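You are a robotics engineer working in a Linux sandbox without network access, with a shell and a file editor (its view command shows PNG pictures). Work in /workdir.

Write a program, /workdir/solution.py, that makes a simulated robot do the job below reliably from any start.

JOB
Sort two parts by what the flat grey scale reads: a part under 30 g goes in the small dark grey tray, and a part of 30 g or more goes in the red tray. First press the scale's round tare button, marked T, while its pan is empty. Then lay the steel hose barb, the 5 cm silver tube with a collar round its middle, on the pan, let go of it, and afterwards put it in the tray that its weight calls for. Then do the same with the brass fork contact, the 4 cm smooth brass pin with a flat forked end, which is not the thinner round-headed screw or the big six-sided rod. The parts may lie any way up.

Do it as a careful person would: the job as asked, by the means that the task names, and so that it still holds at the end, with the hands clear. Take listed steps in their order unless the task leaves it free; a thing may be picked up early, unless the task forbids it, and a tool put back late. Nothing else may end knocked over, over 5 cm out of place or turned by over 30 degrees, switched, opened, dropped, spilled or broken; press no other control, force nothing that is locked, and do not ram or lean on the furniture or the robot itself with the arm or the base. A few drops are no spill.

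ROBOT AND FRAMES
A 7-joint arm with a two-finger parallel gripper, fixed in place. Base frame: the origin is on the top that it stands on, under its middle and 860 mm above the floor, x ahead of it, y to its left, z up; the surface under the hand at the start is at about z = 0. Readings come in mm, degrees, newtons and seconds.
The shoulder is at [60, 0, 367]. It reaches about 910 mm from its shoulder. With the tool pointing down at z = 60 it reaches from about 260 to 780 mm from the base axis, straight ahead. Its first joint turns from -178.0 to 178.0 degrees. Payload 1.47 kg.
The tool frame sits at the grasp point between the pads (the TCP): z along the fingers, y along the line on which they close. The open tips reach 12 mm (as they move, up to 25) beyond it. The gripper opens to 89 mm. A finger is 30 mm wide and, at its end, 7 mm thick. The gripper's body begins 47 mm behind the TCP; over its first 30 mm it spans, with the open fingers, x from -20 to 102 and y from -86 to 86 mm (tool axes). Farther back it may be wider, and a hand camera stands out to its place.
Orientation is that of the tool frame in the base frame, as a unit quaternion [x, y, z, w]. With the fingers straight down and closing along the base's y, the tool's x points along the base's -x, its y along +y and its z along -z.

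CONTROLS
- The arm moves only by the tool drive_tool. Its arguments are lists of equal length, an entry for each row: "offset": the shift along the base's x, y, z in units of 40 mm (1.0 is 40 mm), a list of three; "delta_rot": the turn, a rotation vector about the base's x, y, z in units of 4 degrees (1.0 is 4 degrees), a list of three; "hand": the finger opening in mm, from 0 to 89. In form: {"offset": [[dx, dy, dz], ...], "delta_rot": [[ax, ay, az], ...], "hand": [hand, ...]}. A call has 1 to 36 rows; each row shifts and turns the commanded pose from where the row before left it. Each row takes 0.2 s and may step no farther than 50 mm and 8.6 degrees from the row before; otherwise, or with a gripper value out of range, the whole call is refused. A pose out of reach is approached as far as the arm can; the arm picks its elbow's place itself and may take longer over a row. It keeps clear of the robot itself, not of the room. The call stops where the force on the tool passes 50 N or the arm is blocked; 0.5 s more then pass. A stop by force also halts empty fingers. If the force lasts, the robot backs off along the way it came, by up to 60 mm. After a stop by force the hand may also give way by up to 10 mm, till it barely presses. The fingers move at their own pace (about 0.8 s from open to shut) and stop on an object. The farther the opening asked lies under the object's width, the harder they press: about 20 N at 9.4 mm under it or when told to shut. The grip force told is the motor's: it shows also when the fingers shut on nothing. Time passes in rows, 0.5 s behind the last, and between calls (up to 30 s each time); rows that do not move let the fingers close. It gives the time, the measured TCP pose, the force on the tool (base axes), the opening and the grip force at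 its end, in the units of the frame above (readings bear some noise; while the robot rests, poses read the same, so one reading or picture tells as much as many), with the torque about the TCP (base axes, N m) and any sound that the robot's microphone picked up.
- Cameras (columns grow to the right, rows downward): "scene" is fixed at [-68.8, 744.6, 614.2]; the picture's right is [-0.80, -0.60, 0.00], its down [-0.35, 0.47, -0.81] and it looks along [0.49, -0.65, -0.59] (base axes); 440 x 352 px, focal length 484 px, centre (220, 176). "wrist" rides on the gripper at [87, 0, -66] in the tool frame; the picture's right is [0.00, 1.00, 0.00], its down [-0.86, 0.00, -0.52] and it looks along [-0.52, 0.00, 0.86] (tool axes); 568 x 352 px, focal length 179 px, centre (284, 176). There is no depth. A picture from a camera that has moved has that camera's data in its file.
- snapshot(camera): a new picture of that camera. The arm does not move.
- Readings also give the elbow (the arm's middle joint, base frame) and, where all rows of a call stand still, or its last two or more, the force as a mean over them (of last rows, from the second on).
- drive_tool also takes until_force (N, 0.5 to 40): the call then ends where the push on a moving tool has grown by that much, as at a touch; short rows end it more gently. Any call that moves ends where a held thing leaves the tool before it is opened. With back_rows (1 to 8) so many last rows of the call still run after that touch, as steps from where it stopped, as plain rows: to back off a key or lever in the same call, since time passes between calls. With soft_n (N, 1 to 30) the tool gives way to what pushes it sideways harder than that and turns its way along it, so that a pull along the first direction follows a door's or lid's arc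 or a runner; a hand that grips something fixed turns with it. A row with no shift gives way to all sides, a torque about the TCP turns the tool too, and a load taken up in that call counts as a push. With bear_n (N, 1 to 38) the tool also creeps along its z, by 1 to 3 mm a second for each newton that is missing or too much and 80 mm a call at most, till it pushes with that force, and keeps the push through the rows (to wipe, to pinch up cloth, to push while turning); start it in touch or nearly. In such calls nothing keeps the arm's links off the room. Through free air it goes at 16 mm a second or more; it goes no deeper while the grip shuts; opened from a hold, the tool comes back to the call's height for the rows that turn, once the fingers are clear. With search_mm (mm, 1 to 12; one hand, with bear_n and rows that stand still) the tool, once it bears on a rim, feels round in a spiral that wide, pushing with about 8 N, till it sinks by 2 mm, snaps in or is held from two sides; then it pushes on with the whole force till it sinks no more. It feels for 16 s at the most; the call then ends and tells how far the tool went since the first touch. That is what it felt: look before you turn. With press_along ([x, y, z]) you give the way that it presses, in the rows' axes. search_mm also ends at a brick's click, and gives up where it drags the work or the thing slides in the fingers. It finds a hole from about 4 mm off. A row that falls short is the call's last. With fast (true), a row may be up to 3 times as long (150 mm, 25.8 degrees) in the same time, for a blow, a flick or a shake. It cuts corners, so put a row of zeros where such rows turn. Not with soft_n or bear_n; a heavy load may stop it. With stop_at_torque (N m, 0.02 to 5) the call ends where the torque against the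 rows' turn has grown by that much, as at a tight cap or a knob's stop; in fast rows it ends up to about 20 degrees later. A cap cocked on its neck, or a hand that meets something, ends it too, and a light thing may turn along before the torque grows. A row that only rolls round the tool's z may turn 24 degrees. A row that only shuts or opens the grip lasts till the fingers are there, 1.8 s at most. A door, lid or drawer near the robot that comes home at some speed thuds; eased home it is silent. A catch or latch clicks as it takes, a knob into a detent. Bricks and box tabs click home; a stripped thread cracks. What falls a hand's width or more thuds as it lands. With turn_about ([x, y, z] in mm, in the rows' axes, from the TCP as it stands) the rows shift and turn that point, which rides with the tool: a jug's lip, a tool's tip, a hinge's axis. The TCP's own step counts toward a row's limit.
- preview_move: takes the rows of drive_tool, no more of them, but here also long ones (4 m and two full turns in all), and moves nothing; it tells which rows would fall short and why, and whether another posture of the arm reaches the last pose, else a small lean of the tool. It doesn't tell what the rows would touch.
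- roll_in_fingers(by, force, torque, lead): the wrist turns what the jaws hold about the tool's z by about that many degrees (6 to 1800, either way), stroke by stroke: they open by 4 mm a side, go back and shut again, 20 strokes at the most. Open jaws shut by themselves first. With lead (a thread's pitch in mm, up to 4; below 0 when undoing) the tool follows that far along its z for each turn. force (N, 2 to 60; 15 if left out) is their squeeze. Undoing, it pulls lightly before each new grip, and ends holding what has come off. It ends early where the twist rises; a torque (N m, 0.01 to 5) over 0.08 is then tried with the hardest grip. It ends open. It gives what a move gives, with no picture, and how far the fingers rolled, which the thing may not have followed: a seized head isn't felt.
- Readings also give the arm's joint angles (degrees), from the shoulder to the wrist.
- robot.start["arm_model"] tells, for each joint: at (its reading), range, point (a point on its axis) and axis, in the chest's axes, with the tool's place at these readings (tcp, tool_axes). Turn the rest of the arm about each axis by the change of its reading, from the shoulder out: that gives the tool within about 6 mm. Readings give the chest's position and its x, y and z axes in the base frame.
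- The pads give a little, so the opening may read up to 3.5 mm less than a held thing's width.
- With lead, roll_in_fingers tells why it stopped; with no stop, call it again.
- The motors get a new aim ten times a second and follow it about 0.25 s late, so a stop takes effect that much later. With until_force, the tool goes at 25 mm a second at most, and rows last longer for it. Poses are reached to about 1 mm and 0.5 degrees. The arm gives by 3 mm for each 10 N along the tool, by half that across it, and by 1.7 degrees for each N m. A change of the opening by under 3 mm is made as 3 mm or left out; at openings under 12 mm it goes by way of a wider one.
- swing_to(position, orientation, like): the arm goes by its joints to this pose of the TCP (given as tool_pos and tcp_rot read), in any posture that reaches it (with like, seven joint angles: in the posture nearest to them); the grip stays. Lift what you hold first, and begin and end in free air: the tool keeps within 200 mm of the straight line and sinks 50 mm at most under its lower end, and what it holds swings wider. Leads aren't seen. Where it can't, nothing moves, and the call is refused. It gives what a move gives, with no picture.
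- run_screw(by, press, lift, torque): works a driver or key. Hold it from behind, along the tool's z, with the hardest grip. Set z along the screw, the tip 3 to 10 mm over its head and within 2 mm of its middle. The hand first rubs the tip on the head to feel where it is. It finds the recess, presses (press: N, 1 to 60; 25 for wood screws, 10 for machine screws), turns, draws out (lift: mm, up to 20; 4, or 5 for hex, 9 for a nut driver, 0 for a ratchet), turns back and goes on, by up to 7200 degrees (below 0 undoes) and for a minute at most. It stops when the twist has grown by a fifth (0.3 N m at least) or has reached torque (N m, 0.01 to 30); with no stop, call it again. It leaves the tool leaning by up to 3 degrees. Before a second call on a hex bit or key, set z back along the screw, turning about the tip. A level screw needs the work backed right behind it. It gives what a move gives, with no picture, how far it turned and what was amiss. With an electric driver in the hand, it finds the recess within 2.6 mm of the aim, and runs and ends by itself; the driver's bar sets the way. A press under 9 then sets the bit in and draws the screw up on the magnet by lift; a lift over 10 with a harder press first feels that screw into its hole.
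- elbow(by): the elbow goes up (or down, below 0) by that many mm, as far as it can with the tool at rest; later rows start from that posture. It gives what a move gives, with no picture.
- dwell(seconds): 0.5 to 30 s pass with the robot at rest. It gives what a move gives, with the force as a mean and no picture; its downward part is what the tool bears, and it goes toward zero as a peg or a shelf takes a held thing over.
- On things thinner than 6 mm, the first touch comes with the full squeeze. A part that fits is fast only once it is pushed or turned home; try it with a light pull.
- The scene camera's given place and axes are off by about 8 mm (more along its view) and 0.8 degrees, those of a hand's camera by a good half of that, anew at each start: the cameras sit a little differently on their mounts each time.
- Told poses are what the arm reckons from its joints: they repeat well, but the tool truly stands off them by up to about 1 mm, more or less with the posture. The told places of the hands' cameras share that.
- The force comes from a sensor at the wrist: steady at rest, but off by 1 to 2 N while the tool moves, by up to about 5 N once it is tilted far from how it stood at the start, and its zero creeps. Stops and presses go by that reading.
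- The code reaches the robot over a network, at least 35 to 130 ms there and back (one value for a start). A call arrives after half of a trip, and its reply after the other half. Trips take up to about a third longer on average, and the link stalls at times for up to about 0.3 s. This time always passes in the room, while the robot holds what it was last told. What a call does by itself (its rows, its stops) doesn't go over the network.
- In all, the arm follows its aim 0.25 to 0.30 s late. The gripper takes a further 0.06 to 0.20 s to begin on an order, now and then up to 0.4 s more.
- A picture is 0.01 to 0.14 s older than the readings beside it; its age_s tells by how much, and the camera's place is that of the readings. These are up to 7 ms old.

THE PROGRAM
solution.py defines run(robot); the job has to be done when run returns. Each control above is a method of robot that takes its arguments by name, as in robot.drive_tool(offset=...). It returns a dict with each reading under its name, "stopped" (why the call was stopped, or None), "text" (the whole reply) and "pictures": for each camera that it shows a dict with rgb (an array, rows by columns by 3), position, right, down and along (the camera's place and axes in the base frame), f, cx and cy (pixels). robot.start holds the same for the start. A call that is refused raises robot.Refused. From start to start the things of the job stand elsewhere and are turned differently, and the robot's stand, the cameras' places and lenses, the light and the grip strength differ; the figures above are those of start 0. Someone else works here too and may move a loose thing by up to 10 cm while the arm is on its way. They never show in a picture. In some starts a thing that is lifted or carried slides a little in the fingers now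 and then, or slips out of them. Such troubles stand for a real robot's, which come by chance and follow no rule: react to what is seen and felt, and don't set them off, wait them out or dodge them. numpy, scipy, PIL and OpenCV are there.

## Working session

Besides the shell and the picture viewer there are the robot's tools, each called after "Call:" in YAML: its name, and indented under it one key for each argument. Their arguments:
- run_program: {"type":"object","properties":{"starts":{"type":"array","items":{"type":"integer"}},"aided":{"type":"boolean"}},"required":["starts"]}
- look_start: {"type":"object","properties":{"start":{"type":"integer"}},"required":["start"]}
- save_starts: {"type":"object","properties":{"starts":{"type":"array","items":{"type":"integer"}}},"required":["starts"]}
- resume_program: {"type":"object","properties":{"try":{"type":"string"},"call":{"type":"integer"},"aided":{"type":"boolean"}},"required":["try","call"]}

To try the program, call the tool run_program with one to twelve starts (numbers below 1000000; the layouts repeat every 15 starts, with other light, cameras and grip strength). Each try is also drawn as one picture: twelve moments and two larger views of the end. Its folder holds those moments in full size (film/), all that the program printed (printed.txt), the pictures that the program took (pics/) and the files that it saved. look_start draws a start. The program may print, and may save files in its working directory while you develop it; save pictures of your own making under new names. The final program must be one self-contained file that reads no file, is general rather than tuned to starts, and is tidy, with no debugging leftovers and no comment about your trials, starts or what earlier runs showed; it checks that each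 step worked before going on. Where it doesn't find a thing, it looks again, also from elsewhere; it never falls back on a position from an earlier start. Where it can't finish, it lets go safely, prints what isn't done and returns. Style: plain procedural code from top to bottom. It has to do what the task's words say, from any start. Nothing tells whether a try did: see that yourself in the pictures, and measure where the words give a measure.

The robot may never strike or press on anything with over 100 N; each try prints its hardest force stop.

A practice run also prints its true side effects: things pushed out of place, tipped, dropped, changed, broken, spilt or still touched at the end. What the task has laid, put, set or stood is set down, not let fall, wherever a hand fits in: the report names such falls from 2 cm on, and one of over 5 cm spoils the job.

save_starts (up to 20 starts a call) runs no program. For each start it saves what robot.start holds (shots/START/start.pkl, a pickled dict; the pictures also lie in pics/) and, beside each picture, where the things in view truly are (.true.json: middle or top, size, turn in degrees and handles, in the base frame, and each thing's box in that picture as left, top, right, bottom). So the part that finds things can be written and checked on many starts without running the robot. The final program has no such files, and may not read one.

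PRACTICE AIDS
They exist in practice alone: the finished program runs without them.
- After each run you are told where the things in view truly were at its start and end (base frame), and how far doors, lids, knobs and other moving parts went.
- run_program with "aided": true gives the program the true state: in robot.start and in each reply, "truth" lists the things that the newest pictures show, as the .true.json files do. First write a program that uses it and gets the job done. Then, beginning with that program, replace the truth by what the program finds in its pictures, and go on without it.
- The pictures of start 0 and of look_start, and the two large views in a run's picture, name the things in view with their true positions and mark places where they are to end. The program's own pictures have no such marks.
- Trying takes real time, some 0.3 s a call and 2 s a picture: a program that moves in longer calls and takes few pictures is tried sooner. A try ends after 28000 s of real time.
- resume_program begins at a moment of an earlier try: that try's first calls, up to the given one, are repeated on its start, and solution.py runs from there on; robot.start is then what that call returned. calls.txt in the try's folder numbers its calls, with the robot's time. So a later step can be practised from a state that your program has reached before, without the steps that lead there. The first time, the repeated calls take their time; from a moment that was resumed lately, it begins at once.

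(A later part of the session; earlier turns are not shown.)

Call:
run_program:
  starts: [96,111,100,101,102,103,104,105]

```text
start 96: the program ran to its end; ended at 294 s after 173 calls; force stops 0; side effects: none; picture: runs/023_start96/film.png
truly, at the start (base frame, mm): parts scale tare button middle [275.0, 411.0, 19.0], slid to -0.0 (shut 0.0, open 2.0); steel hose barb middle [286.0, 215.0, 9.0], turned -135.0 degrees; parts scale pan top [387.0, 376.0, 18.0], turned -135.0 degrees; count tray top [325.0, 105.0, 4.0], turned -22.0 degrees; brass fork contact middle [551.0, 325.0, 6.0], turned -135.0 degrees; reject tray top [673.0, 65.0, 4.0], turned -63.0 degrees; power switch of the dryer middle [497.0, 62.0, 150.0], turned to 9.0 degrees (shut 9.0, open -9.0); heat dial of the dryer middle [392.0, -34.0, 155.0], turned to -90.0 degrees (shut -90.0, open 90.0); start key of the dryer middle [351.0, -89.0, 152.0], slid to -0.0 (shut 0.0, open 2.0); grey counting tray middle [325.0, 105.0, 9.0], turned -22.0 degrees; drawer of the parts dryer middle [444.0, -41.0, 59.0], slid to 0.0 (shut 0.0, open 160.0); parts dryer middle [505.0, -102.0, 103.0], turned -135.0 degrees; parts scale middle [375.0, 389.0, 9.0], turned -135.0 degrees; vice jaw middle [113.0, 311.0, 70.0], slid to 0.0 (shut 0.0, open 80.0); zero key of the tester middle [735.0, 193.0, 217.0], slid to -0.0 (shut 0.0, open 2.0); red tray for rejects middle [673.0, 65.0, 11.0], turned -63.0 degrees
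truly, at the end (base frame, mm): parts scale tare button middle [275.0, 411.0, 19.0], slid to -0.0 (shut 0.0, open 2.0); steel hose barb middle [321.0, 108.0, 13.0], turned 41.0 degrees; parts scale pan top [387.0, 376.0, 18.0], turned -135.0 degrees; count tray top [325.0, 105.0, 4.0], turned -22.0 degrees; brass fork contact middle [666.0, 72.0, 10.0], turned 131.0 degrees; reject tray top [673.0, 65.0, 4.0], turned -63.0 degrees; power switch of the dryer middle [497.0, 62.0, 150.0], turned to 9.0 degrees (shut 9.0, open -9.0); parts scale middle [375.0, 389.0, 9.0], turned -135.0 degrees; zero key of the tester middle [735.0, 193.0, 217.0], slid to -0.0 (shut 0.0, open 2.0); heat dial of the dryer middle [392.0, -34.0, 155.0], turned to -90.0 degrees (shut -90.0, open 90.0); grey counting tray middle [325.0, 105.0, 9.0], turned -22.0 degrees; ram of the tester middle [774.0, 159.0, 238.0], slid to -0.0 (shut 0.0, open 76.0); pen middle [648.0, 306.0, 5.0], turned -131.0 degrees; drawer of the parts dryer middle [444.0, -41.0, 59.0], slid to 0.0 (shut 0.0, open 160.0); start key of the dryer middle [351.0, -89.0, 152.0], slid to -0.0 (shut 0.0, open 2.0); vice jaw middle [113.0, 311.0, 70.0], slid to 0.0 (shut 0.0, open 80.0)
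truly, parts that move: parts scale tare button slides from 0 (shut) to 2 (open) mm: -0 at the start, -0 to 1.4 on the way, -0 at the end; power switch of the dryer turns from 9 (shut) to -9 (open) degrees: 9 at the start, 9 to 9 on the way, 9 at the end; heat dial of the dryer turns from -90 (shut) to 90 (open) degrees: -90 at the start, -90 to -90 on the way, -90 at the end; start key of the dryer slides from 0 (shut) to 2 (open) mm: -0 at the start, -0 to -0 on the way, -0 at the end; drawer of the parts dryer slides from 0 (shut) to 160 (open) mm: 0 at the start, 0 to 0 on the way, 0 at the end; vice jaw slides from 0 (shut) to 80 (open) mm: 0 at the start, 0 to 0 on the way, 0 at the end; zero key of the tester slides from 0 (shut) to 2 (open) mm: -0 at the start, -0 to -0 on the way, -0 at the end; bottom second small parts cabinet drawer slides from 0 (shut) to 125 (open) mm: 0 at the start, 0 to 0 on the way, -0 at the end
The hose barb weighs 25 g.
The hose barb lies in the grey tray.
The fork contact weighs 36 g.
Trying again: the red tray doesn't show where it was.
Trying again: something is in the hand's way.
The fork contact lies in the red tray.
time 293.9 pictures 37

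start 111: the program ran to its end; ended at 307 s after 190 calls; force stops 0; side effects: none; picture: runs/023_start111/film.png
truly, at the start (base frame, mm): parts scale tare button middle [275.0, 411.0, 19.0], slid to -0.0 (shut 0.0, open 2.0); steel hose barb middle [286.0, 215.0, 9.0], turned -135.0 degrees; parts scale pan top [387.0, 376.0, 18.0], turned -135.0 degrees; count tray top [325.0, 105.0, 4.0], turned -22.0 degrees; brass fork contact middle [552.0, 325.0, 6.0], turned -135.0 degrees; reject tray top [673.0, 65.0, 4.0], turned -63.0 degrees; vice jaw middle [113.0, 311.0, 70.0], slid to 0.0 (shut 0.0, open 80.0); parts scale middle [375.0, 389.0, 9.0], turned -135.0 degrees; power switch of the dryer middle [497.0, 62.0, 150.0], turned to 9.0 degrees (shut 9.0, open -9.0); grey counting tray middle [325.0, 105.0, 9.0], turned -22.0 degrees; heat dial of the dryer middle [392.0, -34.0, 155.0], turned to -90.0 degrees (shut -90.0, open 90.0); start key of the dryer middle [351.0, -89.0, 152.0], slid to -0.0 (shut 0.0, open 2.0); drawer of the parts dryer middle [444.0, -41.0, 59.0], slid to 0.0 (shut 0.0, open 160.0)
truly, at the end (base frame, mm): parts scale tare button middle [275.0, 411.0, 19.0], slid to -0.0 (shut 0.0, open 2.0); steel hose barb middle [319.0, 106.0, 13.0], turned -27.0 degrees; parts scale pan top [387.0, 376.0, 18.0], turned -135.0 degrees; count tray top [325.0, 105.0, 4.0], turned -22.0 degrees; brass fork contact middle [666.0, 71.0, 10.0], turned 119.0 degrees; reject tray top [673.0, 65.0, 4.0], turned -63.0 degrees; power switch of the dryer middle [497.0, 62.0, 150.0], turned to 9.0 degrees (shut 9.0, open -9.0); parts scale middle [375.0, 389.0, 9.0], turned -135.0 degrees; heat dial of the dryer middle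 [392.0, -34.0, 155.0], turned to -90.0 degrees (shut -90.0, open 90.0); grey counting tray middle [325.0, 105.0, 9.0], turned -22.0 degrees; pen middle [648.0, 306.0, 5.0], turned -131.0 degrees; drawer of the parts dryer middle [444.0, -41.0, 59.0], slid to 0.0 (shut 0.0, open 160.0); start key of the dryer middle [351.0, -89.0, 152.0], slid to -0.0 (shut 0.0, open 2.0); vice jaw middle [113.0, 311.0, 70.0], slid to 0.0 (shut 0.0, open 80.0); batch card middle [694.0, 253.0, 0.0], turned -131.0 degrees; lever of the compression tester middle [784.0, 74.0, 335.0], turned to -0.0 degrees (shut 0.0, open 110.0)
truly, parts that move: parts scale tare button slides from 0 (shut) to 2 (open) mm: -0 at the start, -0 to 1.4 on the way, -0 at the end; vice jaw slides from 0 (shut) to 80 (open) mm: 0 at the start, 0 to 0 on the way, 0 at the end; power switch of the dryer turns from 9 (shut) to -9 (open) degrees: 9 at the start, 9 to 9 on the way, 9 at the end; heat dial of the dryer turns from -90 (shut) to 90 (open) degrees: -90 at the start, -90 to -90 on the way, -90 at the end; start key of the dryer slides from 0 (shut) to 2 (open) mm: -0 at the start, -0 to -0 on the way, -0 at the end; drawer of the parts dryer slides from 0 (shut) to 160 (open) mm: 0 at the start, 0 to 0 on the way, 0 at the end; bottom second small parts cabinet drawer slides from 0 (shut) to 125 (open) mm: 0 at the start, 0 to 0 on the way, -0 at the end; bottom third small parts cabinet drawer slides from 0 (shut) to 125 (open) mm: 0 at the start, 0 to 0 on the way, 0 at the end
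Trying again: the fingers did not close on the hose barb.
The hose barb weighs 25 g.
The hose barb lies in the grey tray.
The fork contact weighs 36 g.
Trying again: the red tray doesn't show where it was.
Trying again: something is in the hand's way.
The fork contact lies in the red tray.
time 307.0 pictures 40

start 100: the program ran to its end; ended at 238 s after 175 calls; force stops 0; side effects: none; picture: runs/023_start100/film.png
truly, at the start (base frame, mm): parts scale tare button middle [275.0, 411.0, 19.0], slid to -0.0 (shut 0.0, open 2.0); steel hose barb middle [286.0, 215.0, 9.0], turned -135.0 degrees; parts scale pan top [387.0, 376.0, 18.0], turned -135.0 degrees; count tray top [348.0, 164.0, 4.0], turned -21.0 degrees; brass fork contact middle [551.0, 325.0, 6.0], turned -135.0 degrees; reject tray top [556.0, 168.0, 4.0], turned 104.0 degrees; power switch of the dryer middle [497.0, 62.0, 150.0], turned to 9.0 degrees (shut 9.0, open -9.0); zero key of the tester middle [735.0, 193.0, 217.0], slid to -0.0 (shut 0.0, open 2.0); threaded nickel sleeve middle [529.0, 193.0, 12.0], turned 124.0 degrees; red tray for rejects middle [556.0, 168.0, 11.0], turned 104.0 degrees; parts scale middle [375.0, 389.0, 9.0], turned -135.0 degrees; ram of the tester middle [774.0, 159.0, 238.0], slid to -0.0 (shut 0.0, open 76.0); grey counting tray middle [348.0, 164.0, 9.0], turned -21.0 degrees; heat dial of the dryer middle [392.0, -34.0, 155.0], turned to -90.0 degrees (shut -90.0, open 90.0); pen middle [648.0, 306.0, 5.0], turned -131.0 degrees; lever of the compression tester middle [784.0, 74.0, 335.0], turned to -0.0 degrees (shut 0.0, open 110.0)
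truly, at the end (base frame, mm): parts scale tare button middle [275.0, 411.0, 19.0], slid to -0.0 (shut 0.0, open 2.0); steel hose barb middle [344.0, 167.0, 13.0], turned 79.0 degrees; parts scale pan top [387.0, 376.0, 18.0], turned -135.0 degrees; count tray top [348.0, 164.0, 4.0], turned -21.0 degrees; brass fork contact middle [563.0, 157.0, 10.0], turned -146.0 degrees; reject tray top [556.0, 168.0, 4.0], turned 104.0 degrees; power switch of the dryer middle [497.0, 62.0, 150.0], turned to 9.0 degrees (shut 9.0, open -9.0); parts scale middle [375.0, 389.0, 9.0], turned -135.0 degrees; grey counting tray middle [348.0, 164.0, 9.0], turned -21.0 degrees; threaded nickel sleeve middle [529.0, 193.0, 12.0], turned 124.0 degrees; red tray for rejects middle [556.0, 168.0, 11.0], turned 104.0 degrees; heat dial of the dryer middle [392.0, -34.0, 155.0], turned to -90.0 degrees (shut -90.0, open 90.0); vice jaw middle [113.0, 311.0, 70.0], slid to 0.0 (shut 0.0, open 80.0); pen middle [648.0, 306.0, 5.0], turned -131.0 degrees; start key of the dryer middle [351.0, -89.0, 152.0], slid to -0.0 (shut 0.0, open 2.0); drawer of the parts dryer middle [444.0, -41.0, 59.0], slid to 0.0 (shut 0.0, open 160.0)
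truly, parts that move: parts scale tare button slides from 0 (shut) to 2 (open) mm: -0 at the start, -0 to 1.4 on the way, -0 at the end; power switch of the dryer turns from 9 (shut) to -9 (open) degrees: 9 at the start, 9 to 9 on the way, 9 at the end; zero key of the tester slides from 0 (shut) to 2 (open) mm: -0 at the start, -0 to -0 on the way, -0 at the end; ram of the tester slides from 0 (shut) to 76 (open) mm: -0 at the start, -0 to -0 on the way, -0 at the end; heat dial of the dryer turns from -90 (shut) to 90 (open) degrees: -90 at the start, -90 to -90 on the way, -90 at the end; lever of the compression tester turns from 0 (shut) to 110 (open) degrees: -0 at the start, -0 to -0 on the way, -0 at the end; start key of the dryer slides from 0 (shut) to 2 (open) mm: -0 at the start, -0 to -0 on the way, -0 at the end; drawer of the parts dryer slides from 0 (shut) to 160 (open) mm: 0 at the start, 0 to 0 on the way, 0 at the end
The hose barb weighs 25 g.
Trying again: the grey tray doesn't show where it was.
The hose barb lies in the grey tray.
The fork contact weighs 36 g.
The fork contact lies in the red tray.
time 238.0 pictures 39

start 101: the program ran to its end; ended at 317 s after 231 calls; force stops 0; side effects: none; picture: runs/023_start101/film.png
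truly, at the start (base frame, mm): parts scale tare button middle [310.0, 446.0, 19.0], slid to -0.0 (shut 0.0, open 2.0); steel hose barb middle [322.0, 251.0, 9.0], turned -135.0 degrees; parts scale pan top [423.0, 412.0, 18.0], turned -135.0 degrees; count tray top [468.0, 214.0, 4.0], turned -45.0 degrees; brass fork contact middle [587.0, 361.0, 6.0], turned -135.0 degrees; reject tray top [610.0, 183.0, 4.0], turned -136.0 degrees; heat dial of the dryer middle [427.0, 1.0, 155.0], turned to -90.0 degrees (shut -90.0, open 90.0); power switch of the dryer middle [532.0, 97.0, 150.0], turned to 9.0 degrees (shut 9.0, open -9.0); start key of the dryer middle [386.0, -54.0, 152.0], slid to -0.0 (shut 0.0, open 2.0); parts dryer middle [540.0, -66.0, 103.0], turned -135.0 degrees; drawer of the parts dryer middle [479.0, -6.0, 59.0], slid to 0.0 (shut 0.0, open 160.0); grey counting tray middle [468.0, 214.0, 9.0], turned -45.0 degrees; red tray for rejects middle [610.0, 183.0, 11.0], turned -136.0 degrees; zero key of the tester middle [770.0, 228.0, 217.0], slid to -0.0 (shut 0.0, open 2.0); lever of the compression tester middle [819.0, 110.0, 335.0], turned to -0.0 degrees (shut 0.0, open 110.0); ram of the tester middle [810.0, 195.0, 238.0], slid to -0.0 (shut 0.0, open 76.0)
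truly, at the end (base frame, mm): parts scale tare button middle [310.0, 446.0, 19.0], slid to -0.0 (shut 0.0, open 2.0); steel hose barb middle [471.0, 212.0, 13.0], turned -124.0 degrees; parts scale pan top [423.0, 412.0, 18.0], turned -135.0 degrees; count tray top [468.0, 214.0, 4.0], turned -45.0 degrees; brass fork contact middle [624.0, 187.0, 10.0], turned -42.0 degrees; reject tray top [610.0, 183.0, 4.0], turned -136.0 degrees; power switch of the dryer middle [532.0, 97.0, 150.0], turned to 9.0 degrees (shut 9.0, open -9.0); grey counting tray middle [468.0, 214.0, 9.0], turned -45.0 degrees; heat dial of the dryer middle [427.0, 1.0, 155.0], turned to -90.0 degrees (shut -90.0, open 90.0); parts scale middle [410.0, 424.0, 9.0], turned -135.0 degrees; vice jaw middle [148.0, 347.0, 70.0], slid to 0.0 (shut 0.0, open 80.0); red tray for rejects middle [610.0, 183.0, 11.0], turned -136.0 degrees; start key of the dryer middle [386.0, -54.0, 152.0], slid to -0.0 (shut 0.0, open 2.0); threaded nickel sleeve middle [603.0, 148.0, 12.0], turned -116.0 degrees; drawer of the parts dryer middle [479.0, -6.0, 59.0], slid to 0.0 (shut 0.0, open 160.0); pen middle [684.0, 342.0, 5.0], turned -131.0 degrees
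truly, parts that move: parts scale tare button slides from 0 (shut) to 2 (open) mm: -0 at the start, -0 to 1.4 on the way, -0 at the end; heat dial of the dryer turns from -90 (shut) to 90 (open) degrees: -90 at the start, -90 to -90 on the way, -90 at the end; power switch of the dryer turns from 9 (shut) to -9 (open) degrees: 9 at the start, 9 to 9 on the way, 9 at the end; start key of the dryer slides from 0 (shut) to 2 (open) mm: -0 at the start, -0 to -0 on the way, -0 at the end; drawer of the parts dryer slides from 0 (shut) to 160 (open) mm: 0 at the start, 0 to 0 on the way, 0 at the end; zero key of the tester slides from 0 (shut) to 2 (open) mm: -0 at the start, -0 to -0 on the way, -0 at the end; lever of the compression tester turns from 0 (shut) to 110 (open) degrees: -0 at the start, -0 to -0 on the way, -0 at the end; ram of the tester slides from 0 (shut) to 76 (open) mm: -0 at the start, -0 to -0 on the way, -0 at the end
Trying again: the hose barb slipped out of the fingers.
The hose barb weighs 25 g.
The hose barb lies in the grey tray.
The fork contact weighs 36 g.
Trying again: the fork contact slipped out of the fingers.
Trying again: the red tray doesn't show where it was.
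The fork contact lies in the red tray.
time 317.3 pictures 49

start 102: the program ran to its end; ended at 244 s after 173 calls; force stops 0; side effects: none; picture: runs/023_start102/film.png
truly, at the start (base frame, mm): parts scale tare button middle [275.0, 411.0, 19.0], slid to -0.0 (shut 0.0, open 2.0); steel hose barb middle [286.0, 215.0, 9.0], turned -135.0 degrees; parts scale pan top [387.0, 376.0, 18.0], turned -135.0 degrees; count tray top [298.0, 35.0, 4.0], turned -150.0 degrees; brass fork contact middle [551.0, 325.0, 6.0], turned -135.0 degrees; reject tray top [497.0, 248.0, 4.0], turned -129.0 degrees; power switch of the dryer middle [497.0, 62.0, 150.0], turned to 9.0 degrees (shut 9.0, open -9.0); heat dial of the dryer middle [392.0, -34.0, 155.0], turned to -90.0 degrees (shut -90.0, open 90.0); start key of the dryer middle [351.0, -89.0, 152.0], slid to -0.0 (shut 0.0, open 2.0); parts dryer middle [505.0, -102.0, 103.0], turned -135.0 degrees; drawer of the parts dryer middle [444.0, -41.0, 59.0], slid to 0.0 (shut 0.0, open 160.0); brass nozzle middle [623.0, -116.0, 409.0], turned -123.0 degrees; threaded nickel sleeve middle [493.0, 212.0, 12.0], turned -109.0 degrees; grey counting tray middle [298.0, 35.0, 9.0], turned -150.0 degrees; red tray for rejects middle [497.0, 248.0, 11.0], turned -129.0 degrees; ram of the tester middle [774.0, 159.0, 238.0], slid to -0.0 (shut 0.0, open 76.0)
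truly, at the end (base frame, mm): parts scale tare button middle [275.0, 411.0, 19.0], slid to -0.0 (shut 0.0, open 2.0); steel hose barb middle [291.0, 29.0, 13.0], turned -86.0 degrees; parts scale pan top [387.0, 376.0, 18.0], turned -135.0 degrees; count tray top [298.0, 35.0, 4.0], turned -150.0 degrees; brass fork contact middle [504.0, 256.0, 10.0], turned -127.0 degrees; reject tray top [497.0, 248.0, 4.0], turned -129.0 degrees; parts scale middle [375.0, 389.0, 9.0], turned -135.0 degrees; power switch of the dryer middle [497.0, 62.0, 150.0], turned to 9.0 degrees (shut 9.0, open -9.0); red tray for rejects middle [497.0, 248.0, 11.0], turned -129.0 degrees; threaded nickel sleeve middle [493.0, 212.0, 12.0], turned -109.0 degrees; vice jaw middle [113.0, 311.0, 70.0], slid to 0.0 (shut 0.0, open 80.0); heat dial of the dryer middle [392.0, -34.0, 155.0], turned to -90.0 degrees (shut -90.0, open 90.0); pen middle [648.0, 306.0, 5.0], turned -131.0 degrees; grey counting tray middle [298.0, 35.0, 9.0], turned -150.0 degrees; vice screw bar middle [60.0, 364.0, 46.0], turned to 0.0 degrees (shut 0.0, open 200.0); start key of the dryer middle [351.0, -89.0, 152.0], slid to -0.0 (shut 0.0, open 2.0)
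truly, parts that move: parts scale tare button slides from 0 (shut) to 2 (open) mm: -0 at the start, -0 to 1.4 on the way, -0 at the end; power switch of the dryer turns from 9 (shut) to -9 (open) degrees: 9 at the start, 9 to 9 on the way, 9 at the end; heat dial of the dryer turns from -90 (shut) to 90 (open) degrees: -90 at the start, -90 to -90 on the way, -90 at the end; start key of the dryer slides from 0 (shut) to 2 (open) mm: -0 at the start, -0 to -0 on the way, -0 at the end; drawer of the parts dryer slides from 0 (shut) to 160 (open) mm: 0 at the start, 0 to 0 on the way, 0 at the end; ram of the tester slides from 0 (shut) to 76 (open) mm: -0 at the start, -0 to -0 on the way, -0 at the end; bottom second small parts cabinet drawer slides from 0 (shut) to 125 (open) mm: 0 at the start, 0 to 0 on the way, 0 at the end; bottom third small parts cabinet drawer slides from 0 (shut) to 125 (open) mm: 0 at the start, 0 to 0 on the way, 0 at the end
The hose barb weighs 25 g.
The hose barb lies in the grey tray.
Trying again: the fork contact doesn't show where it was.
The fork contact weighs 36 g.
The fork contact lies in the red tray.
time 244.0 pictures 39

start 103: the program ran to its end; ended at 224 s after 162 calls; force stops 0; side effects: none; picture: runs/023_start103/film.png
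truly, at the start (base frame, mm): parts scale tare button middle [310.0, 446.0, 19.0], slid to -0.0 (shut 0.0, open 2.0); steel hose barb middle [322.0, 251.0, 9.0], turned -135.0 degrees; parts scale pan top [423.0, 412.0, 18.0], turned -135.0 degrees; count tray top [391.0, 145.0, 4.0], turned -89.0 degrees; brass fork contact middle [587.0, 361.0, 6.0], turned -135.0 degrees; reject tray top [503.0, 230.0, 4.0], turned 119.0 degrees; power switch of the dryer middle [532.0, 97.0, 150.0], turned to 9.0 degrees (shut 9.0, open -9.0); threaded nickel sleeve middle [471.0, 246.0, 12.0], turned 139.0 degrees; red tray for rejects middle [503.0, 230.0, 11.0], turned 119.0 degrees; heat dial of the dryer middle [427.0, 1.0, 155.0], turned to -90.0 degrees (shut -90.0, open 90.0); zero key of the tester middle [770.0, 228.0, 217.0], slid to -0.0 (shut 0.0, open 2.0); grey counting tray middle [391.0, 145.0, 9.0], turned -89.0 degrees; parts scale middle [410.0, 424.0, 9.0], turned -135.0 degrees; ram of the tester middle [810.0, 195.0, 238.0], slid to -0.0 (shut 0.0, open 76.0); drawer of the parts dryer middle [479.0, -6.0, 59.0], slid to 0.0 (shut 0.0, open 160.0); pen middle [684.0, 342.0, 5.0], turned -131.0 degrees
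truly, at the end (base frame, mm): parts scale tare button middle [310.0, 446.0, 19.0], slid to -0.0 (shut 0.0, open 2.0); steel hose barb middle [392.0, 139.0, 13.0], turned -91.0 degrees; parts scale pan top [423.0, 412.0, 18.0], turned -135.0 degrees; count tray top [391.0, 146.0, 4.0], turned -89.0 degrees; brass fork contact middle [510.0, 218.0, 10.0], turned -61.0 degrees; reject tray top [503.0, 230.0, 4.0], turned 119.0 degrees; power switch of the dryer middle [532.0, 97.0, 150.0], turned to 9.0 degrees (shut 9.0, open -9.0); threaded nickel sleeve middle [471.0, 246.0, 12.0], turned 139.0 degrees; parts scale middle [410.0, 424.0, 9.0], turned -135.0 degrees; red tray for rejects middle [503.0, 230.0, 11.0], turned 119.0 degrees; vice jaw middle [148.0, 347.0, 70.0], slid to 0.0 (shut 0.0, open 80.0); grey counting tray middle [391.0, 146.0, 9.0], turned -89.0 degrees; heat dial of the dryer middle [427.0, 1.0, 155.0], turned to -90.0 degrees (shut -90.0, open 90.0); start key of the dryer middle [386.0, -54.0, 152.0], slid to -0.0 (shut 0.0, open 2.0); vice screw bar middle [95.0, 400.0, 46.0], turned to 0.0 degrees (shut 0.0, open 200.0); drawer of the parts dryer middle [479.0, -6.0, 59.0], slid to 0.0 (shut 0.0, open 160.0)
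truly, parts that move: parts scale tare button slides from 0 (shut) to 2 (open) mm: -0 at the start, -0 to 1.4 on the way, -0 at the end; power switch of the dryer turns from 9 (shut) to -9 (open) degrees: 9 at the start, 9 to 9 on the way, 9 at the end; heat dial of the dryer turns from -90 (shut) to 90 (open) degrees: -90 at the start, -90 to -90 on the way, -90 at the end; zero key of the tester slides from 0 (shut) to 2 (open) mm: -0 at the start, -0 to -0 on the way, -0 at the end; ram of the tester slides from 0 (shut) to 76 (open) mm: -0 at the start, -0 to -0 on the way, -0 at the end; drawer of the parts dryer slides from 0 (shut) to 160 (open) mm: 0 at the start, 0 to 0 on the way, 0 at the end; lever of the compression tester turns from 0 (shut) to 110 (open) degrees: -0 at the start, -0 to -0 on the way, -0 at the end; vice jaw slides from 0 (shut) to 80 (open) mm: 0 at the start, 0 to 0 on the way, 0 at the end
The hose barb weighs 24 g.
The hose barb lies in the grey tray.
The fork contact weighs 36 g.
The fork contact lies in the red tray.
time 223.5 pictures 36

start 104: the program ran to its end; ended at 254 s after 193 calls; force stops 0; side effects: hose barb is still touched; picture: runs/023_start104/film.png
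truly, at the start (base frame, mm): parts scale tare button middle [310.0, 517.0, 19.0], slid to -0.0 (shut 0.0, open 2.0); steel hose barb middle [322.0, 321.0, 9.0], turned -135.0 degrees; parts scale pan top [423.0, 482.0, 18.0], turned -135.0 degrees; count tray top [434.0, 198.0, 4.0], turned 56.0 degrees; brass fork contact middle [587.0, 431.0, 6.0], turned -135.0 degrees; reject tray top [545.0, 320.0, 4.0], turned 77.0 degrees; heat dial of the dryer middle [427.0, 72.0, 155.0], turned to -90.0 degrees (shut -90.0, open 90.0); power switch of the dryer middle [532.0, 168.0, 150.0], turned to 9.0 degrees (shut 9.0, open -9.0); start key of the dryer middle [386.0, 17.0, 152.0], slid to -0.0 (shut 0.0, open 2.0); drawer of the parts dryer middle [479.0, 65.0, 59.0], slid to 0.0 (shut 0.0, open 160.0); parts dryer middle [540.0, 4.0, 103.0], turned -135.0 degrees; grey counting tray middle [434.0, 198.0, 9.0], turned 56.0 degrees; red tray for rejects middle [545.0, 320.0, 11.0], turned 77.0 degrees; threaded nickel sleeve middle [532.0, 354.0, 12.0], turned 97.0 degrees; zero key of the tester middle [770.0, 299.0, 217.0], slid to -0.0 (shut 0.0, open 2.0); lever of the compression tester middle [819.0, 180.0, 335.0], turned to -0.0 degrees (shut 0.0, open 110.0)
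truly, at the end (base frame, mm): parts scale tare button middle [314.0, 518.0, 19.0], slid to -0.0 (shut 0.0, open 2.0); steel hose barb middle [260.0, 257.0, 11.0], turned 56.0 degrees; parts scale pan top [427.0, 488.0, 18.0], turned -133.0 degrees; count tray top [434.0, 198.0, 4.0], turned 56.0 degrees; brass fork contact middle [587.0, 431.0, 6.0], turned -135.0 degrees; reject tray top [545.0, 320.0, 4.0], turned 77.0 degrees; grey counting tray middle [434.0, 198.0, 9.0], turned 56.0 degrees; vice jaw middle [148.0, 417.0, 70.0], slid to 0.0 (shut 0.0, open 80.0); vice screw bar middle [95.0, 470.0, 46.0], turned to 0.0 degrees (shut 0.0, open 200.0); heat dial of the dryer middle [427.0, 72.0, 155.0], turned to -90.0 degrees (shut -90.0, open 90.0); threaded nickel sleeve middle [532.0, 354.0, 12.0], turned 97.0 degrees; parts scale middle [414.0, 500.0, 9.0], turned -133.0 degrees; red tray for rejects middle [545.0, 320.0, 11.0], turned 77.0 degrees; drawer of the parts dryer middle [479.0, 65.0, 59.0], slid to 0.0 (shut 0.0, open 160.0); power switch of the dryer middle [532.0, 168.0, 150.0], turned to 9.0 degrees (shut 9.0, open -9.0); parts dryer middle [540.0, 4.0, 103.0], turned -135.0 degrees
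truly, parts that move: parts scale tare button slides from 0 (shut) to 2 (open) mm: -0 at the start, -0 to 1.4 on the way, -0 at the end; heat dial of the dryer turns from -90 (shut) to 90 (open) degrees: -90 at the start, -90 to -90 on the way, -90 at the end; power switch of the dryer turns from 9 (shut) to -9 (open) degrees: 9 at the start, 9 to 9 on the way, 9 at the end; start key of the dryer slides from 0 (shut) to 2 (open) mm: -0 at the start, -0 to -0 on the way, -0 at the end; drawer of the parts dryer slides from 0 (shut) to 160 (open) mm: 0 at the start, 0 to 0 on the way, 0 at the end; zero key of the tester slides from 0 (shut) to 2 (open) mm: -0 at the start, -0 to -0 on the way, -0 at the end; lever of the compression tester turns from 0 (shut) to 110 (open) degrees: -0 at the start, -0 to -0 on the way, -0 at the end; vice jaw slides from 0 (shut) to 80 (open) mm: 0 at the start, 0 to 0 on the way, 0 at the end
Trying again: the hose barb doesn't show where it was.
Trying again: the part met something on the way down.
Trying again: the part met something on the way down.
Trying again: the part met something on the way down.
Trying again: the part met something on the way down.
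Trying again: the part met something on the way down.
Trying again: the part met something on the way down.
Trying again: the part met something on the way down.
Trying again: the part met something on the way down.
Trying again: the part met something on the way down.
Trying again: the part met something on the way down.
Trying again: the part met something on the way down.
Trying again: the part met something on the way down.
Trying again: the part met something on the way down.
Trying again: the part met something on the way down.
Trying again: the part met something on the way down.
Stopped: too many tries with the hose barb. Not done: weigh and sort the hose barb; weigh and sort the fork contact.
The hand could not withdraw: the part met something on the way down.
time 254.0 pictures 36

start 105: the program ran to its end; ended at 343 s after 232 calls; force stops 0; side effects: none; picture: runs/023_start105/film.png
truly, at the start (base frame, mm): parts scale tare button middle [310.0, 446.0, 19.0], slid to -0.0 (shut 0.0, open 2.0); steel hose barb middle [322.0, 251.0, 9.0], turned -135.0 degrees; parts scale pan top [423.0, 412.0, 18.0], turned -135.0 degrees; count tray top [384.0, 67.0, 4.0], turned -98.0 degrees; brass fork contact middle [587.0, 361.0, 6.0], turned -135.0 degrees; reject tray top [561.0, 249.0, 4.0], turned 123.0 degrees; vice jaw middle [148.0, 347.0, 70.0], slid to 0.0 (shut 0.0, open 80.0); vice screw bar middle [95.0, 400.0, 46.0], turned to 0.0 degrees (shut 0.0, open 200.0); parts scale middle [410.0, 424.0, 9.0], turned -135.0 degrees
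truly, at the end (base frame, mm): parts scale tare button middle [310.0, 446.0, 19.0], slid to -0.0 (shut 0.0, open 2.0); steel hose barb middle [385.0, 80.0, 13.0], turned 48.0 degrees; parts scale pan top [423.0, 412.0, 18.0], turned -135.0 degrees; count tray top [384.0, 67.0, 4.0], turned -98.0 degrees; brass fork contact middle [572.0, 240.0, 10.0], turned -142.0 degrees; reject tray top [561.0, 249.0, 4.0], turned 123.0 degrees; power switch of the dryer middle [532.0, 97.0, 150.0], turned to 9.0 degrees (shut 9.0, open -9.0); parts scale middle [410.0, 424.0, 9.0], turned -135.0 degrees; threaded nickel sleeve middle [528.0, 263.0, 12.0], turned 143.0 degrees; vice jaw middle [148.0, 347.0, 70.0], slid to 0.0 (shut 0.0, open 80.0); heat dial of the dryer middle [427.0, 1.0, 155.0], turned to -90.0 degrees (shut -90.0, open 90.0); red tray for rejects middle [561.0, 249.0, 11.0], turned 123.0 degrees; grey counting tray middle [384.0, 67.0, 9.0], turned -98.0 degrees; start key of the dryer middle [386.0, -54.0, 152.0], slid to -0.0 (shut 0.0, open 2.0); vice screw bar middle [95.0, 400.0, 46.0], turned to 0.0 degrees (shut 0.0, open 200.0); drawer of the parts dryer middle [479.0, -6.0, 59.0], slid to 0.0 (shut 0.0, open 160.0)
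truly, parts that move: parts scale tare button slides from 0 (shut) to 2 (open) mm: -0 at the start, -0 to 1.4 on the way, -0 at the end; vice jaw slides from 0 (shut) to 80 (open) mm: 0 at the start, 0 to 0 on the way, 0 at the end; vice screw bar turns from 0 (shut) to 200 (open) degrees: 0 at the start, 0 to 0 on the way, 0 at the end; power switch of the dryer turns from 9 (shut) to -9 (open) degrees: 9 at the start, 9 to 9 on the way, 9 at the end; heat dial of the dryer turns from -90 (shut) to 90 (open) degrees: -90 at the start, -90 to -90 on the way, -90 at the end; start key of the dryer slides from 0 (shut) to 2 (open) mm: -0 at the start, -0 to -0 on the way, -0 at the end; drawer of the parts dryer slides from 0 (shut) to 160 (open) mm: 0 at the start, 0 to 0 on the way, 0 at the end; ram of the tester slides from 0 (shut) to 76 (open) mm: -0 at the start, -0 to -0 on the way, -0 at the end
The hose barb weighs 25 g.
Trying again: the hose barb slipped out of the fingers.
Trying again: the hose barb doesn't show where it was.
The hose barb lies in the grey tray.
The fork contact weighs 36 g.
The fork contact lies in the red tray.
time 343.4 pictures 53
```

```bash
cd /workdir; grep -n "" runs/023_start104/trace.txt | awk -F: '$1>=100' | grep -v "picture" | cut -c1-190 | sed -n 1,75p
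```

```text
101:  89.0 FIND_PART ['hose barb'] 0.74 [265.6 259.2] 27 bench (0.4s)
102:  89.0 drive [298.5 240.2 130.  150. ]  clear 40
103:  93.0   at [298.0, 239.4, 130.4] yaw 150 w 0.0 F [-0.1, -0.1, -0.2] E [97.9, 37.0, 660.1] J [21, 0, 24, 156, 0, 24, -105]  
104:  94.1   at [297.9, 239.6, 130.5] yaw 150 w 0.0 F [0.1, 0.0, 0.0] E [98.0, 37.9, 660.0] J [21, 0, 24, 156, 0, 24, -104]  
106:  94.1 FIND_PART ['hose barb'] 0.80 [268.6 261.2] 27 bench (0.4s)
107:  94.1 PLAN_GRIP ['hose barb'] [269. 261.  27.  27.] open 40 w 18 cost 67 sq (0.0s)
108:  94.1 drive [268.6 261.2 130.5  27. ]  clear 40
109:  98.7   at [269.0, 262.1, 130.3] yaw 27 w 39.9 F [0.5, -0.3, 0.4] E [91.7, 40.8, 660.0] J [24, 0, 27, 157, 0, 24, 24]  
110:  98.7 drive [268.6 261.2  81.7  27. ]  clear 35
111:  99.8   at [269.0, 261.7, 81.6] yaw 27 w 39.9 F [-0.1, -0.2, 0.0] E [148.0, 66.0, 644.1] J [27, 12, 20, 156, -18, 13, 38]  
112: 100.9   at [268.8, 261.5, 81.8] yaw 27 w 39.9 F [0.0, -0.4, 0.0] E [147.8, 65.1, 643.8] J [27, 12, 20, 156, -18, 13, 38]  
114: 100.9 FIND_PART ['hose barb'] 0.73 [264.6 259.2] 29 bench (0.2s)
115: 102.1   at [268.8, 261.5, 81.8] yaw 27 w 39.9 F [0.1, -0.2, 0.0] E [147.8, 65.1, 643.8] J [27, 12, 20, 156, -18, 13, 38]  
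116: 102.1 drive [268.6 261.2  26.7  27. ] {'until_force': 4} clear 13
117: 106.5   at [269.1, 261.4, 26.1] yaw 27 w 39.9 F [0.1, -0.2, 0.1] E [188.0, 114.0, 611.0] J [40, 25, 4, 152, -30, 4, 48]  
118: 107.9   at [269.1, 261.4, 26.2] yaw 27 w 18.0 F [0.2, 0.0, 0.1] E [188.0, 114.0, 611.0] J [40, 25, 4, 152, -30, 4, 48]  
119: 107.9 drive [268.6 261.2  67.2  27. ]  clear 12
120: 109.6   at [268.4, 260.3, 67.4] yaw 27 w 14.4 F [0.0, -0.3, -0.2] E [160.9, 74.9, 637.0] J [30, 15, 16, 155, -22, 11, 41]  
121: 109.6 drive [346.5 302.1  67.4  36. ]  clear 29
122: 111.2   at [346.5, 303.0, 66.9] yaw 36 w 14.4 F [-0.3, -0.1, 0.1] E [204.0, 86.1, 613.2] J [25, 25, 18, 138, -22, 20, 27]  
123: 111.2 drive [424.6 483.8  67.4  45. ]  clear 40
124: 113.5   at [424.7, 483.5, 68.7] yaw 45 w 14.4 F [-0.1, -0.2, 0.1] E [254.1, 166.0, 521.0] J [37, 49, 19, 92, -22, 42, 21]  
125: 114.6   at [424.4, 483.2, 68.2] yaw 45 w 14.4 F [-0.1, -0.4, -0.1] E [253.8, 165.0, 520.9] J [37, 49, 19, 93, -22, 42, 21]  
127: 114.6 FIND_BOX ['scale'] 0.73 [416.9 501.6] 316  (0.2s)
128: 114.6 drive [424.6 483.8  52.2  45. ] {'until_force': 4} clear 40
129: 116.5   at [425.2, 483.5, 60.7] yaw 45 w 14.4 F [0.1, -0.1, -0.3] E [254.0, 169.0, 515.9] J [37, 50, 19, 92, -22, 42, 22] STOP stopped in row 5: the force on the tool changed by as much
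130: 116.5 drive [424.6 483.8  40.8  45. ] {'until_force': 2} clear 40
131: 117.8   at [424.5, 484.0, 60.5] yaw 45 w 14.4 F [0.2, 0.1, 0.6] E [255.0, 168.2, 516.0] J [37, 50, 19, 92, -22, 41, 21] STOP stopped in row 3: the force on the tool changed by as much a
132: 117.8 drive [424.6 483.8  40.8  45. ] {'until_force': 3} clear 40
133: 119.1   at [425.4, 483.9, 60.3] yaw 45 w 14.4 F [0.1, 0.1, 0.5] E [255.0, 168.2, 516.0] J [37, 50, 19, 92, -22, 41, 21] STOP stopped in row 4: the force on the tool changed by as much a
134: 119.1 drive [424.6 483.8  40.8  45. ] {'until_force': 7} clear 40
135: 121.2   at [424.8, 483.7, 59.0] yaw 45 w 14.4 F [-0.2, -0.4, 0.9] E [254.9, 170.0, 514.8] J [37, 50, 19, 92, -22, 42, 22] STOP stopped in row 8: the force on the tool changed by as much
136: 121.2 PRINT Trying again: the part met something on the way down.
137: 122.1   at [425.1, 483.0, 67.6] yaw 45 w 14.4 F [0.2, 0.0, -0.2] E [252.9, 167.0, 520.0] J [37, 49, 19, 92, -22, 43, 21]  
138: 123.2   at [425.0, 483.3, 67.7] yaw 45 w 14.4 F [-0.1, -0.2, -0.1] E [253.2, 168.0, 520.0] J [37, 50, 19, 92, -22, 43, 21]  
140: 123.2 FIND_BOX ['scale'] 0.73 [416.9 501.6] 316  (0.2s)
141: 123.2 drive [424.6 483.8  52.2  45. ] {'until_force': 4} clear 40
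142: 125.3   at [425.1, 484.6, 59.1] yaw 45 w 14.4 F [-0.2, -0.1, 0.4] E [255.1, 169.1, 515.0] J [37, 50, 19, 92, -22, 41, 21] STOP stopped in row 6: the force on the tool changed by as much
143: 125.3 drive [424.6 483.8  40.8  45. ] {'until_force': 2} clear 40
144: 126.6   at [424.5, 484.4, 59.1] yaw 45 w 14.4 F [-0.3, -0.3, 0.6] E [254.0, 169.9, 515.0] J [38, 50, 18, 92, -22, 41, 22] STOP stopped in row 3: the force on the tool changed by as much
145: 126.6 drive [424.6 483.8  40.8  45. ] {'until_force': 3} clear 40
146: 128.0   at [424.9, 484.3, 58.8] yaw 45 w 14.4 F [-0.3, 0.1, 0.5] E [256.1, 169.9, 514.0] J [37, 51, 19, 91, -22, 42, 21] STOP stopped in row 4: the force on the tool changed by as much 
147: 128.0 drive [424.6 483.8  40.8  45. ] {'until_force': 7} clear 40
148: 129.8   at [424.8, 484.8, 58.9] yaw 45 w 14.4 F [0.1, -0.1, 0.5] E [254.0, 170.0, 514.9] J [38, 50, 18, 92, -22, 41, 22] STOP stopped in row 6: the force on the tool changed by as much 
149: 129.8 PRINT Trying again: the part met something on the way down.
150: 130.6   at [424.5, 483.9, 67.3] yaw 45 w 14.4 F [0.0, -0.1, -0.1] E [251.9, 168.1, 521.0] J [37, 49, 19, 92, -22, 42, 22]  
151: 131.8   at [424.6, 484.3, 67.6] yaw 45 w 14.4 F [-0.2, 0.1, -0.1] E [251.9, 168.1, 521.0] J [37, 49, 19, 92, -22, 42, 22]  
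153: 131.8 FIND_BOX ['scale'] 0.73 [418.6 501.6] 316  (0.2s)
154: 131.8 drive [424.6 483.8  52.2  45. ] {'until_force': 4} clear 40
155: 133.8   at [424.6, 483.9, 59.0] yaw 45 w 14.4 F [-0.6, -0.1, 0.6] E [255.1, 169.1, 516.0] J [37, 50, 19, 92, -22, 41, 21] STOP stopped in row 5: the force on the tool changed by as much
156: 133.8 drive [424.6 483.8  40.8  45. ] {'until_force': 2} clear 40
157: 135.1   at [424.2, 484.0, 58.7] yaw 45 w 14.4 F [-0.4, -0.2, 0.9] E [254.1, 171.2, 515.0] J [38, 51, 18, 91, -22, 42, 21] STOP stopped in row 3: the force on the tool changed by as much
158: 135.1 drive [424.6 483.8  40.8  45. ] {'until_force': 3} clear 40
159: 136.4   at [425.0, 483.9, 59.0] yaw 45 w 14.4 F [-0.4, -0.2, 1.0] E [255.0, 168.9, 515.1] J [37, 50, 19, 92, -22, 41, 21] STOP stopped in row 4: the force on the tool changed by as much
160: 136.4 drive [424.6 483.8  40.8  45. ] {'until_force': 7} clear 40
161: 138.4   at [424.7, 484.4, 58.8] yaw 45 w 14.4 F [-0.7, -0.3, 0.9] E [253.9, 171.1, 514.9] J [38, 50, 18, 92, -22, 41, 22] STOP stopped in row 7: the force on the tool changed by as much
162: 138.4 PRINT Trying again: the part met something on the way down.
163: 139.2   at [424.4, 483.4, 67.2] yaw 45 w 14.4 F [-0.2, -0.1, -0.1] E [252.1, 168.1, 520.8] J [37, 49, 19, 92, -22, 42, 21]  
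164: 140.4   at [424.5, 483.6, 68.4] yaw 45 w 14.4 F [-0.2, -0.3, 0.3] E [252.1, 168.1, 520.8] J [37, 49, 19, 92, -22, 42, 21]  
166: 140.4 FIND_BOX ['scale'] 0.73 [416.9 501.6] 316  (0.2s)
167: 140.4 drive [424.6 483.8  52.2  45. ] {'until_force': 4} clear 40
168: 142.5   at [424.9, 484.0, 59.1] yaw 45 w 14.4 F [-0.2, -0.3, 0.2] E [255.1, 169.0, 515.9] J [37, 50, 19, 92, -22, 41, 21] STOP stopped in row 6: the force on the tool changed by as much
169: 142.5 drive [424.6 483.8  40.8  45. ] {'until_force': 2} clear 40
170: 143.8   at [423.7, 483.5, 58.7] yaw 45 w 14.4 F [0.3, -0.2, 0.7] E [253.9, 171.0, 515.1] J [38, 50, 18, 92, -22, 42, 21] STOP stopped in row 3: the force on the tool changed by as much 
171: 143.8 drive [424.6 483.8  40.8  45. ] {'until_force': 3} clear 40
172: 145.0   at [424.3, 484.7, 59.2] yaw 45 w 14.4 F [-0.4, -0.3, 0.4] E [254.0, 169.9, 515.1] J [38, 50, 18, 92, -22, 42, 21] STOP stopped in row 3: the force on the tool changed by as much
173: 145.0 drive [424.6 483.8  40.8  45. ] {'until_force': 7} clear 40
174: 146.9   at [425.1, 483.8, 58.9] yaw 45 w 14.4 F [-0.7, -0.2, 1.3] E [253.9, 168.9, 516.0] J [37, 50, 18, 92, -22, 41, 21] STOP stopped in row 6: the force on the tool changed by as much
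175: 146.9 PRINT Trying again: the part met something on the way down.
176: 147.7   at [423.8, 483.3, 66.8] yaw 45 w 14.4 F [-0.2, -0.2, -0.1] E [252.0, 166.9, 521.2] J [37, 49, 19, 93, -22, 41, 21]  
177: 148.9   at [424.0, 483.6, 67.9] yaw 45 w 14.4 F [0.0, -0.3, 0.1] E [251.9, 167.3, 522.0] J [37, 49, 19, 93, -22, 41, 21]  
179: 148.9 FIND_BOX ['scale'] 0.73 [416.9 501.6] 316  (0.2s)
180: 148.9 drive [424.6 483.8  52.2  45. ] {'until_force': 4} clear 40
181: 150.8   at [424.7, 484.5, 59.7] yaw 45 w 14.4 F [0.0, -0.3, -0.1] E [254.1, 170.0, 515.9] J [38, 50, 18, 92, -22, 42, 21] STOP stopped in row 5: the force on the tool changed by as much
182: 150.8 drive [424.6 483.8  40.8  45. ] {'until_force': 2} clear 40
```

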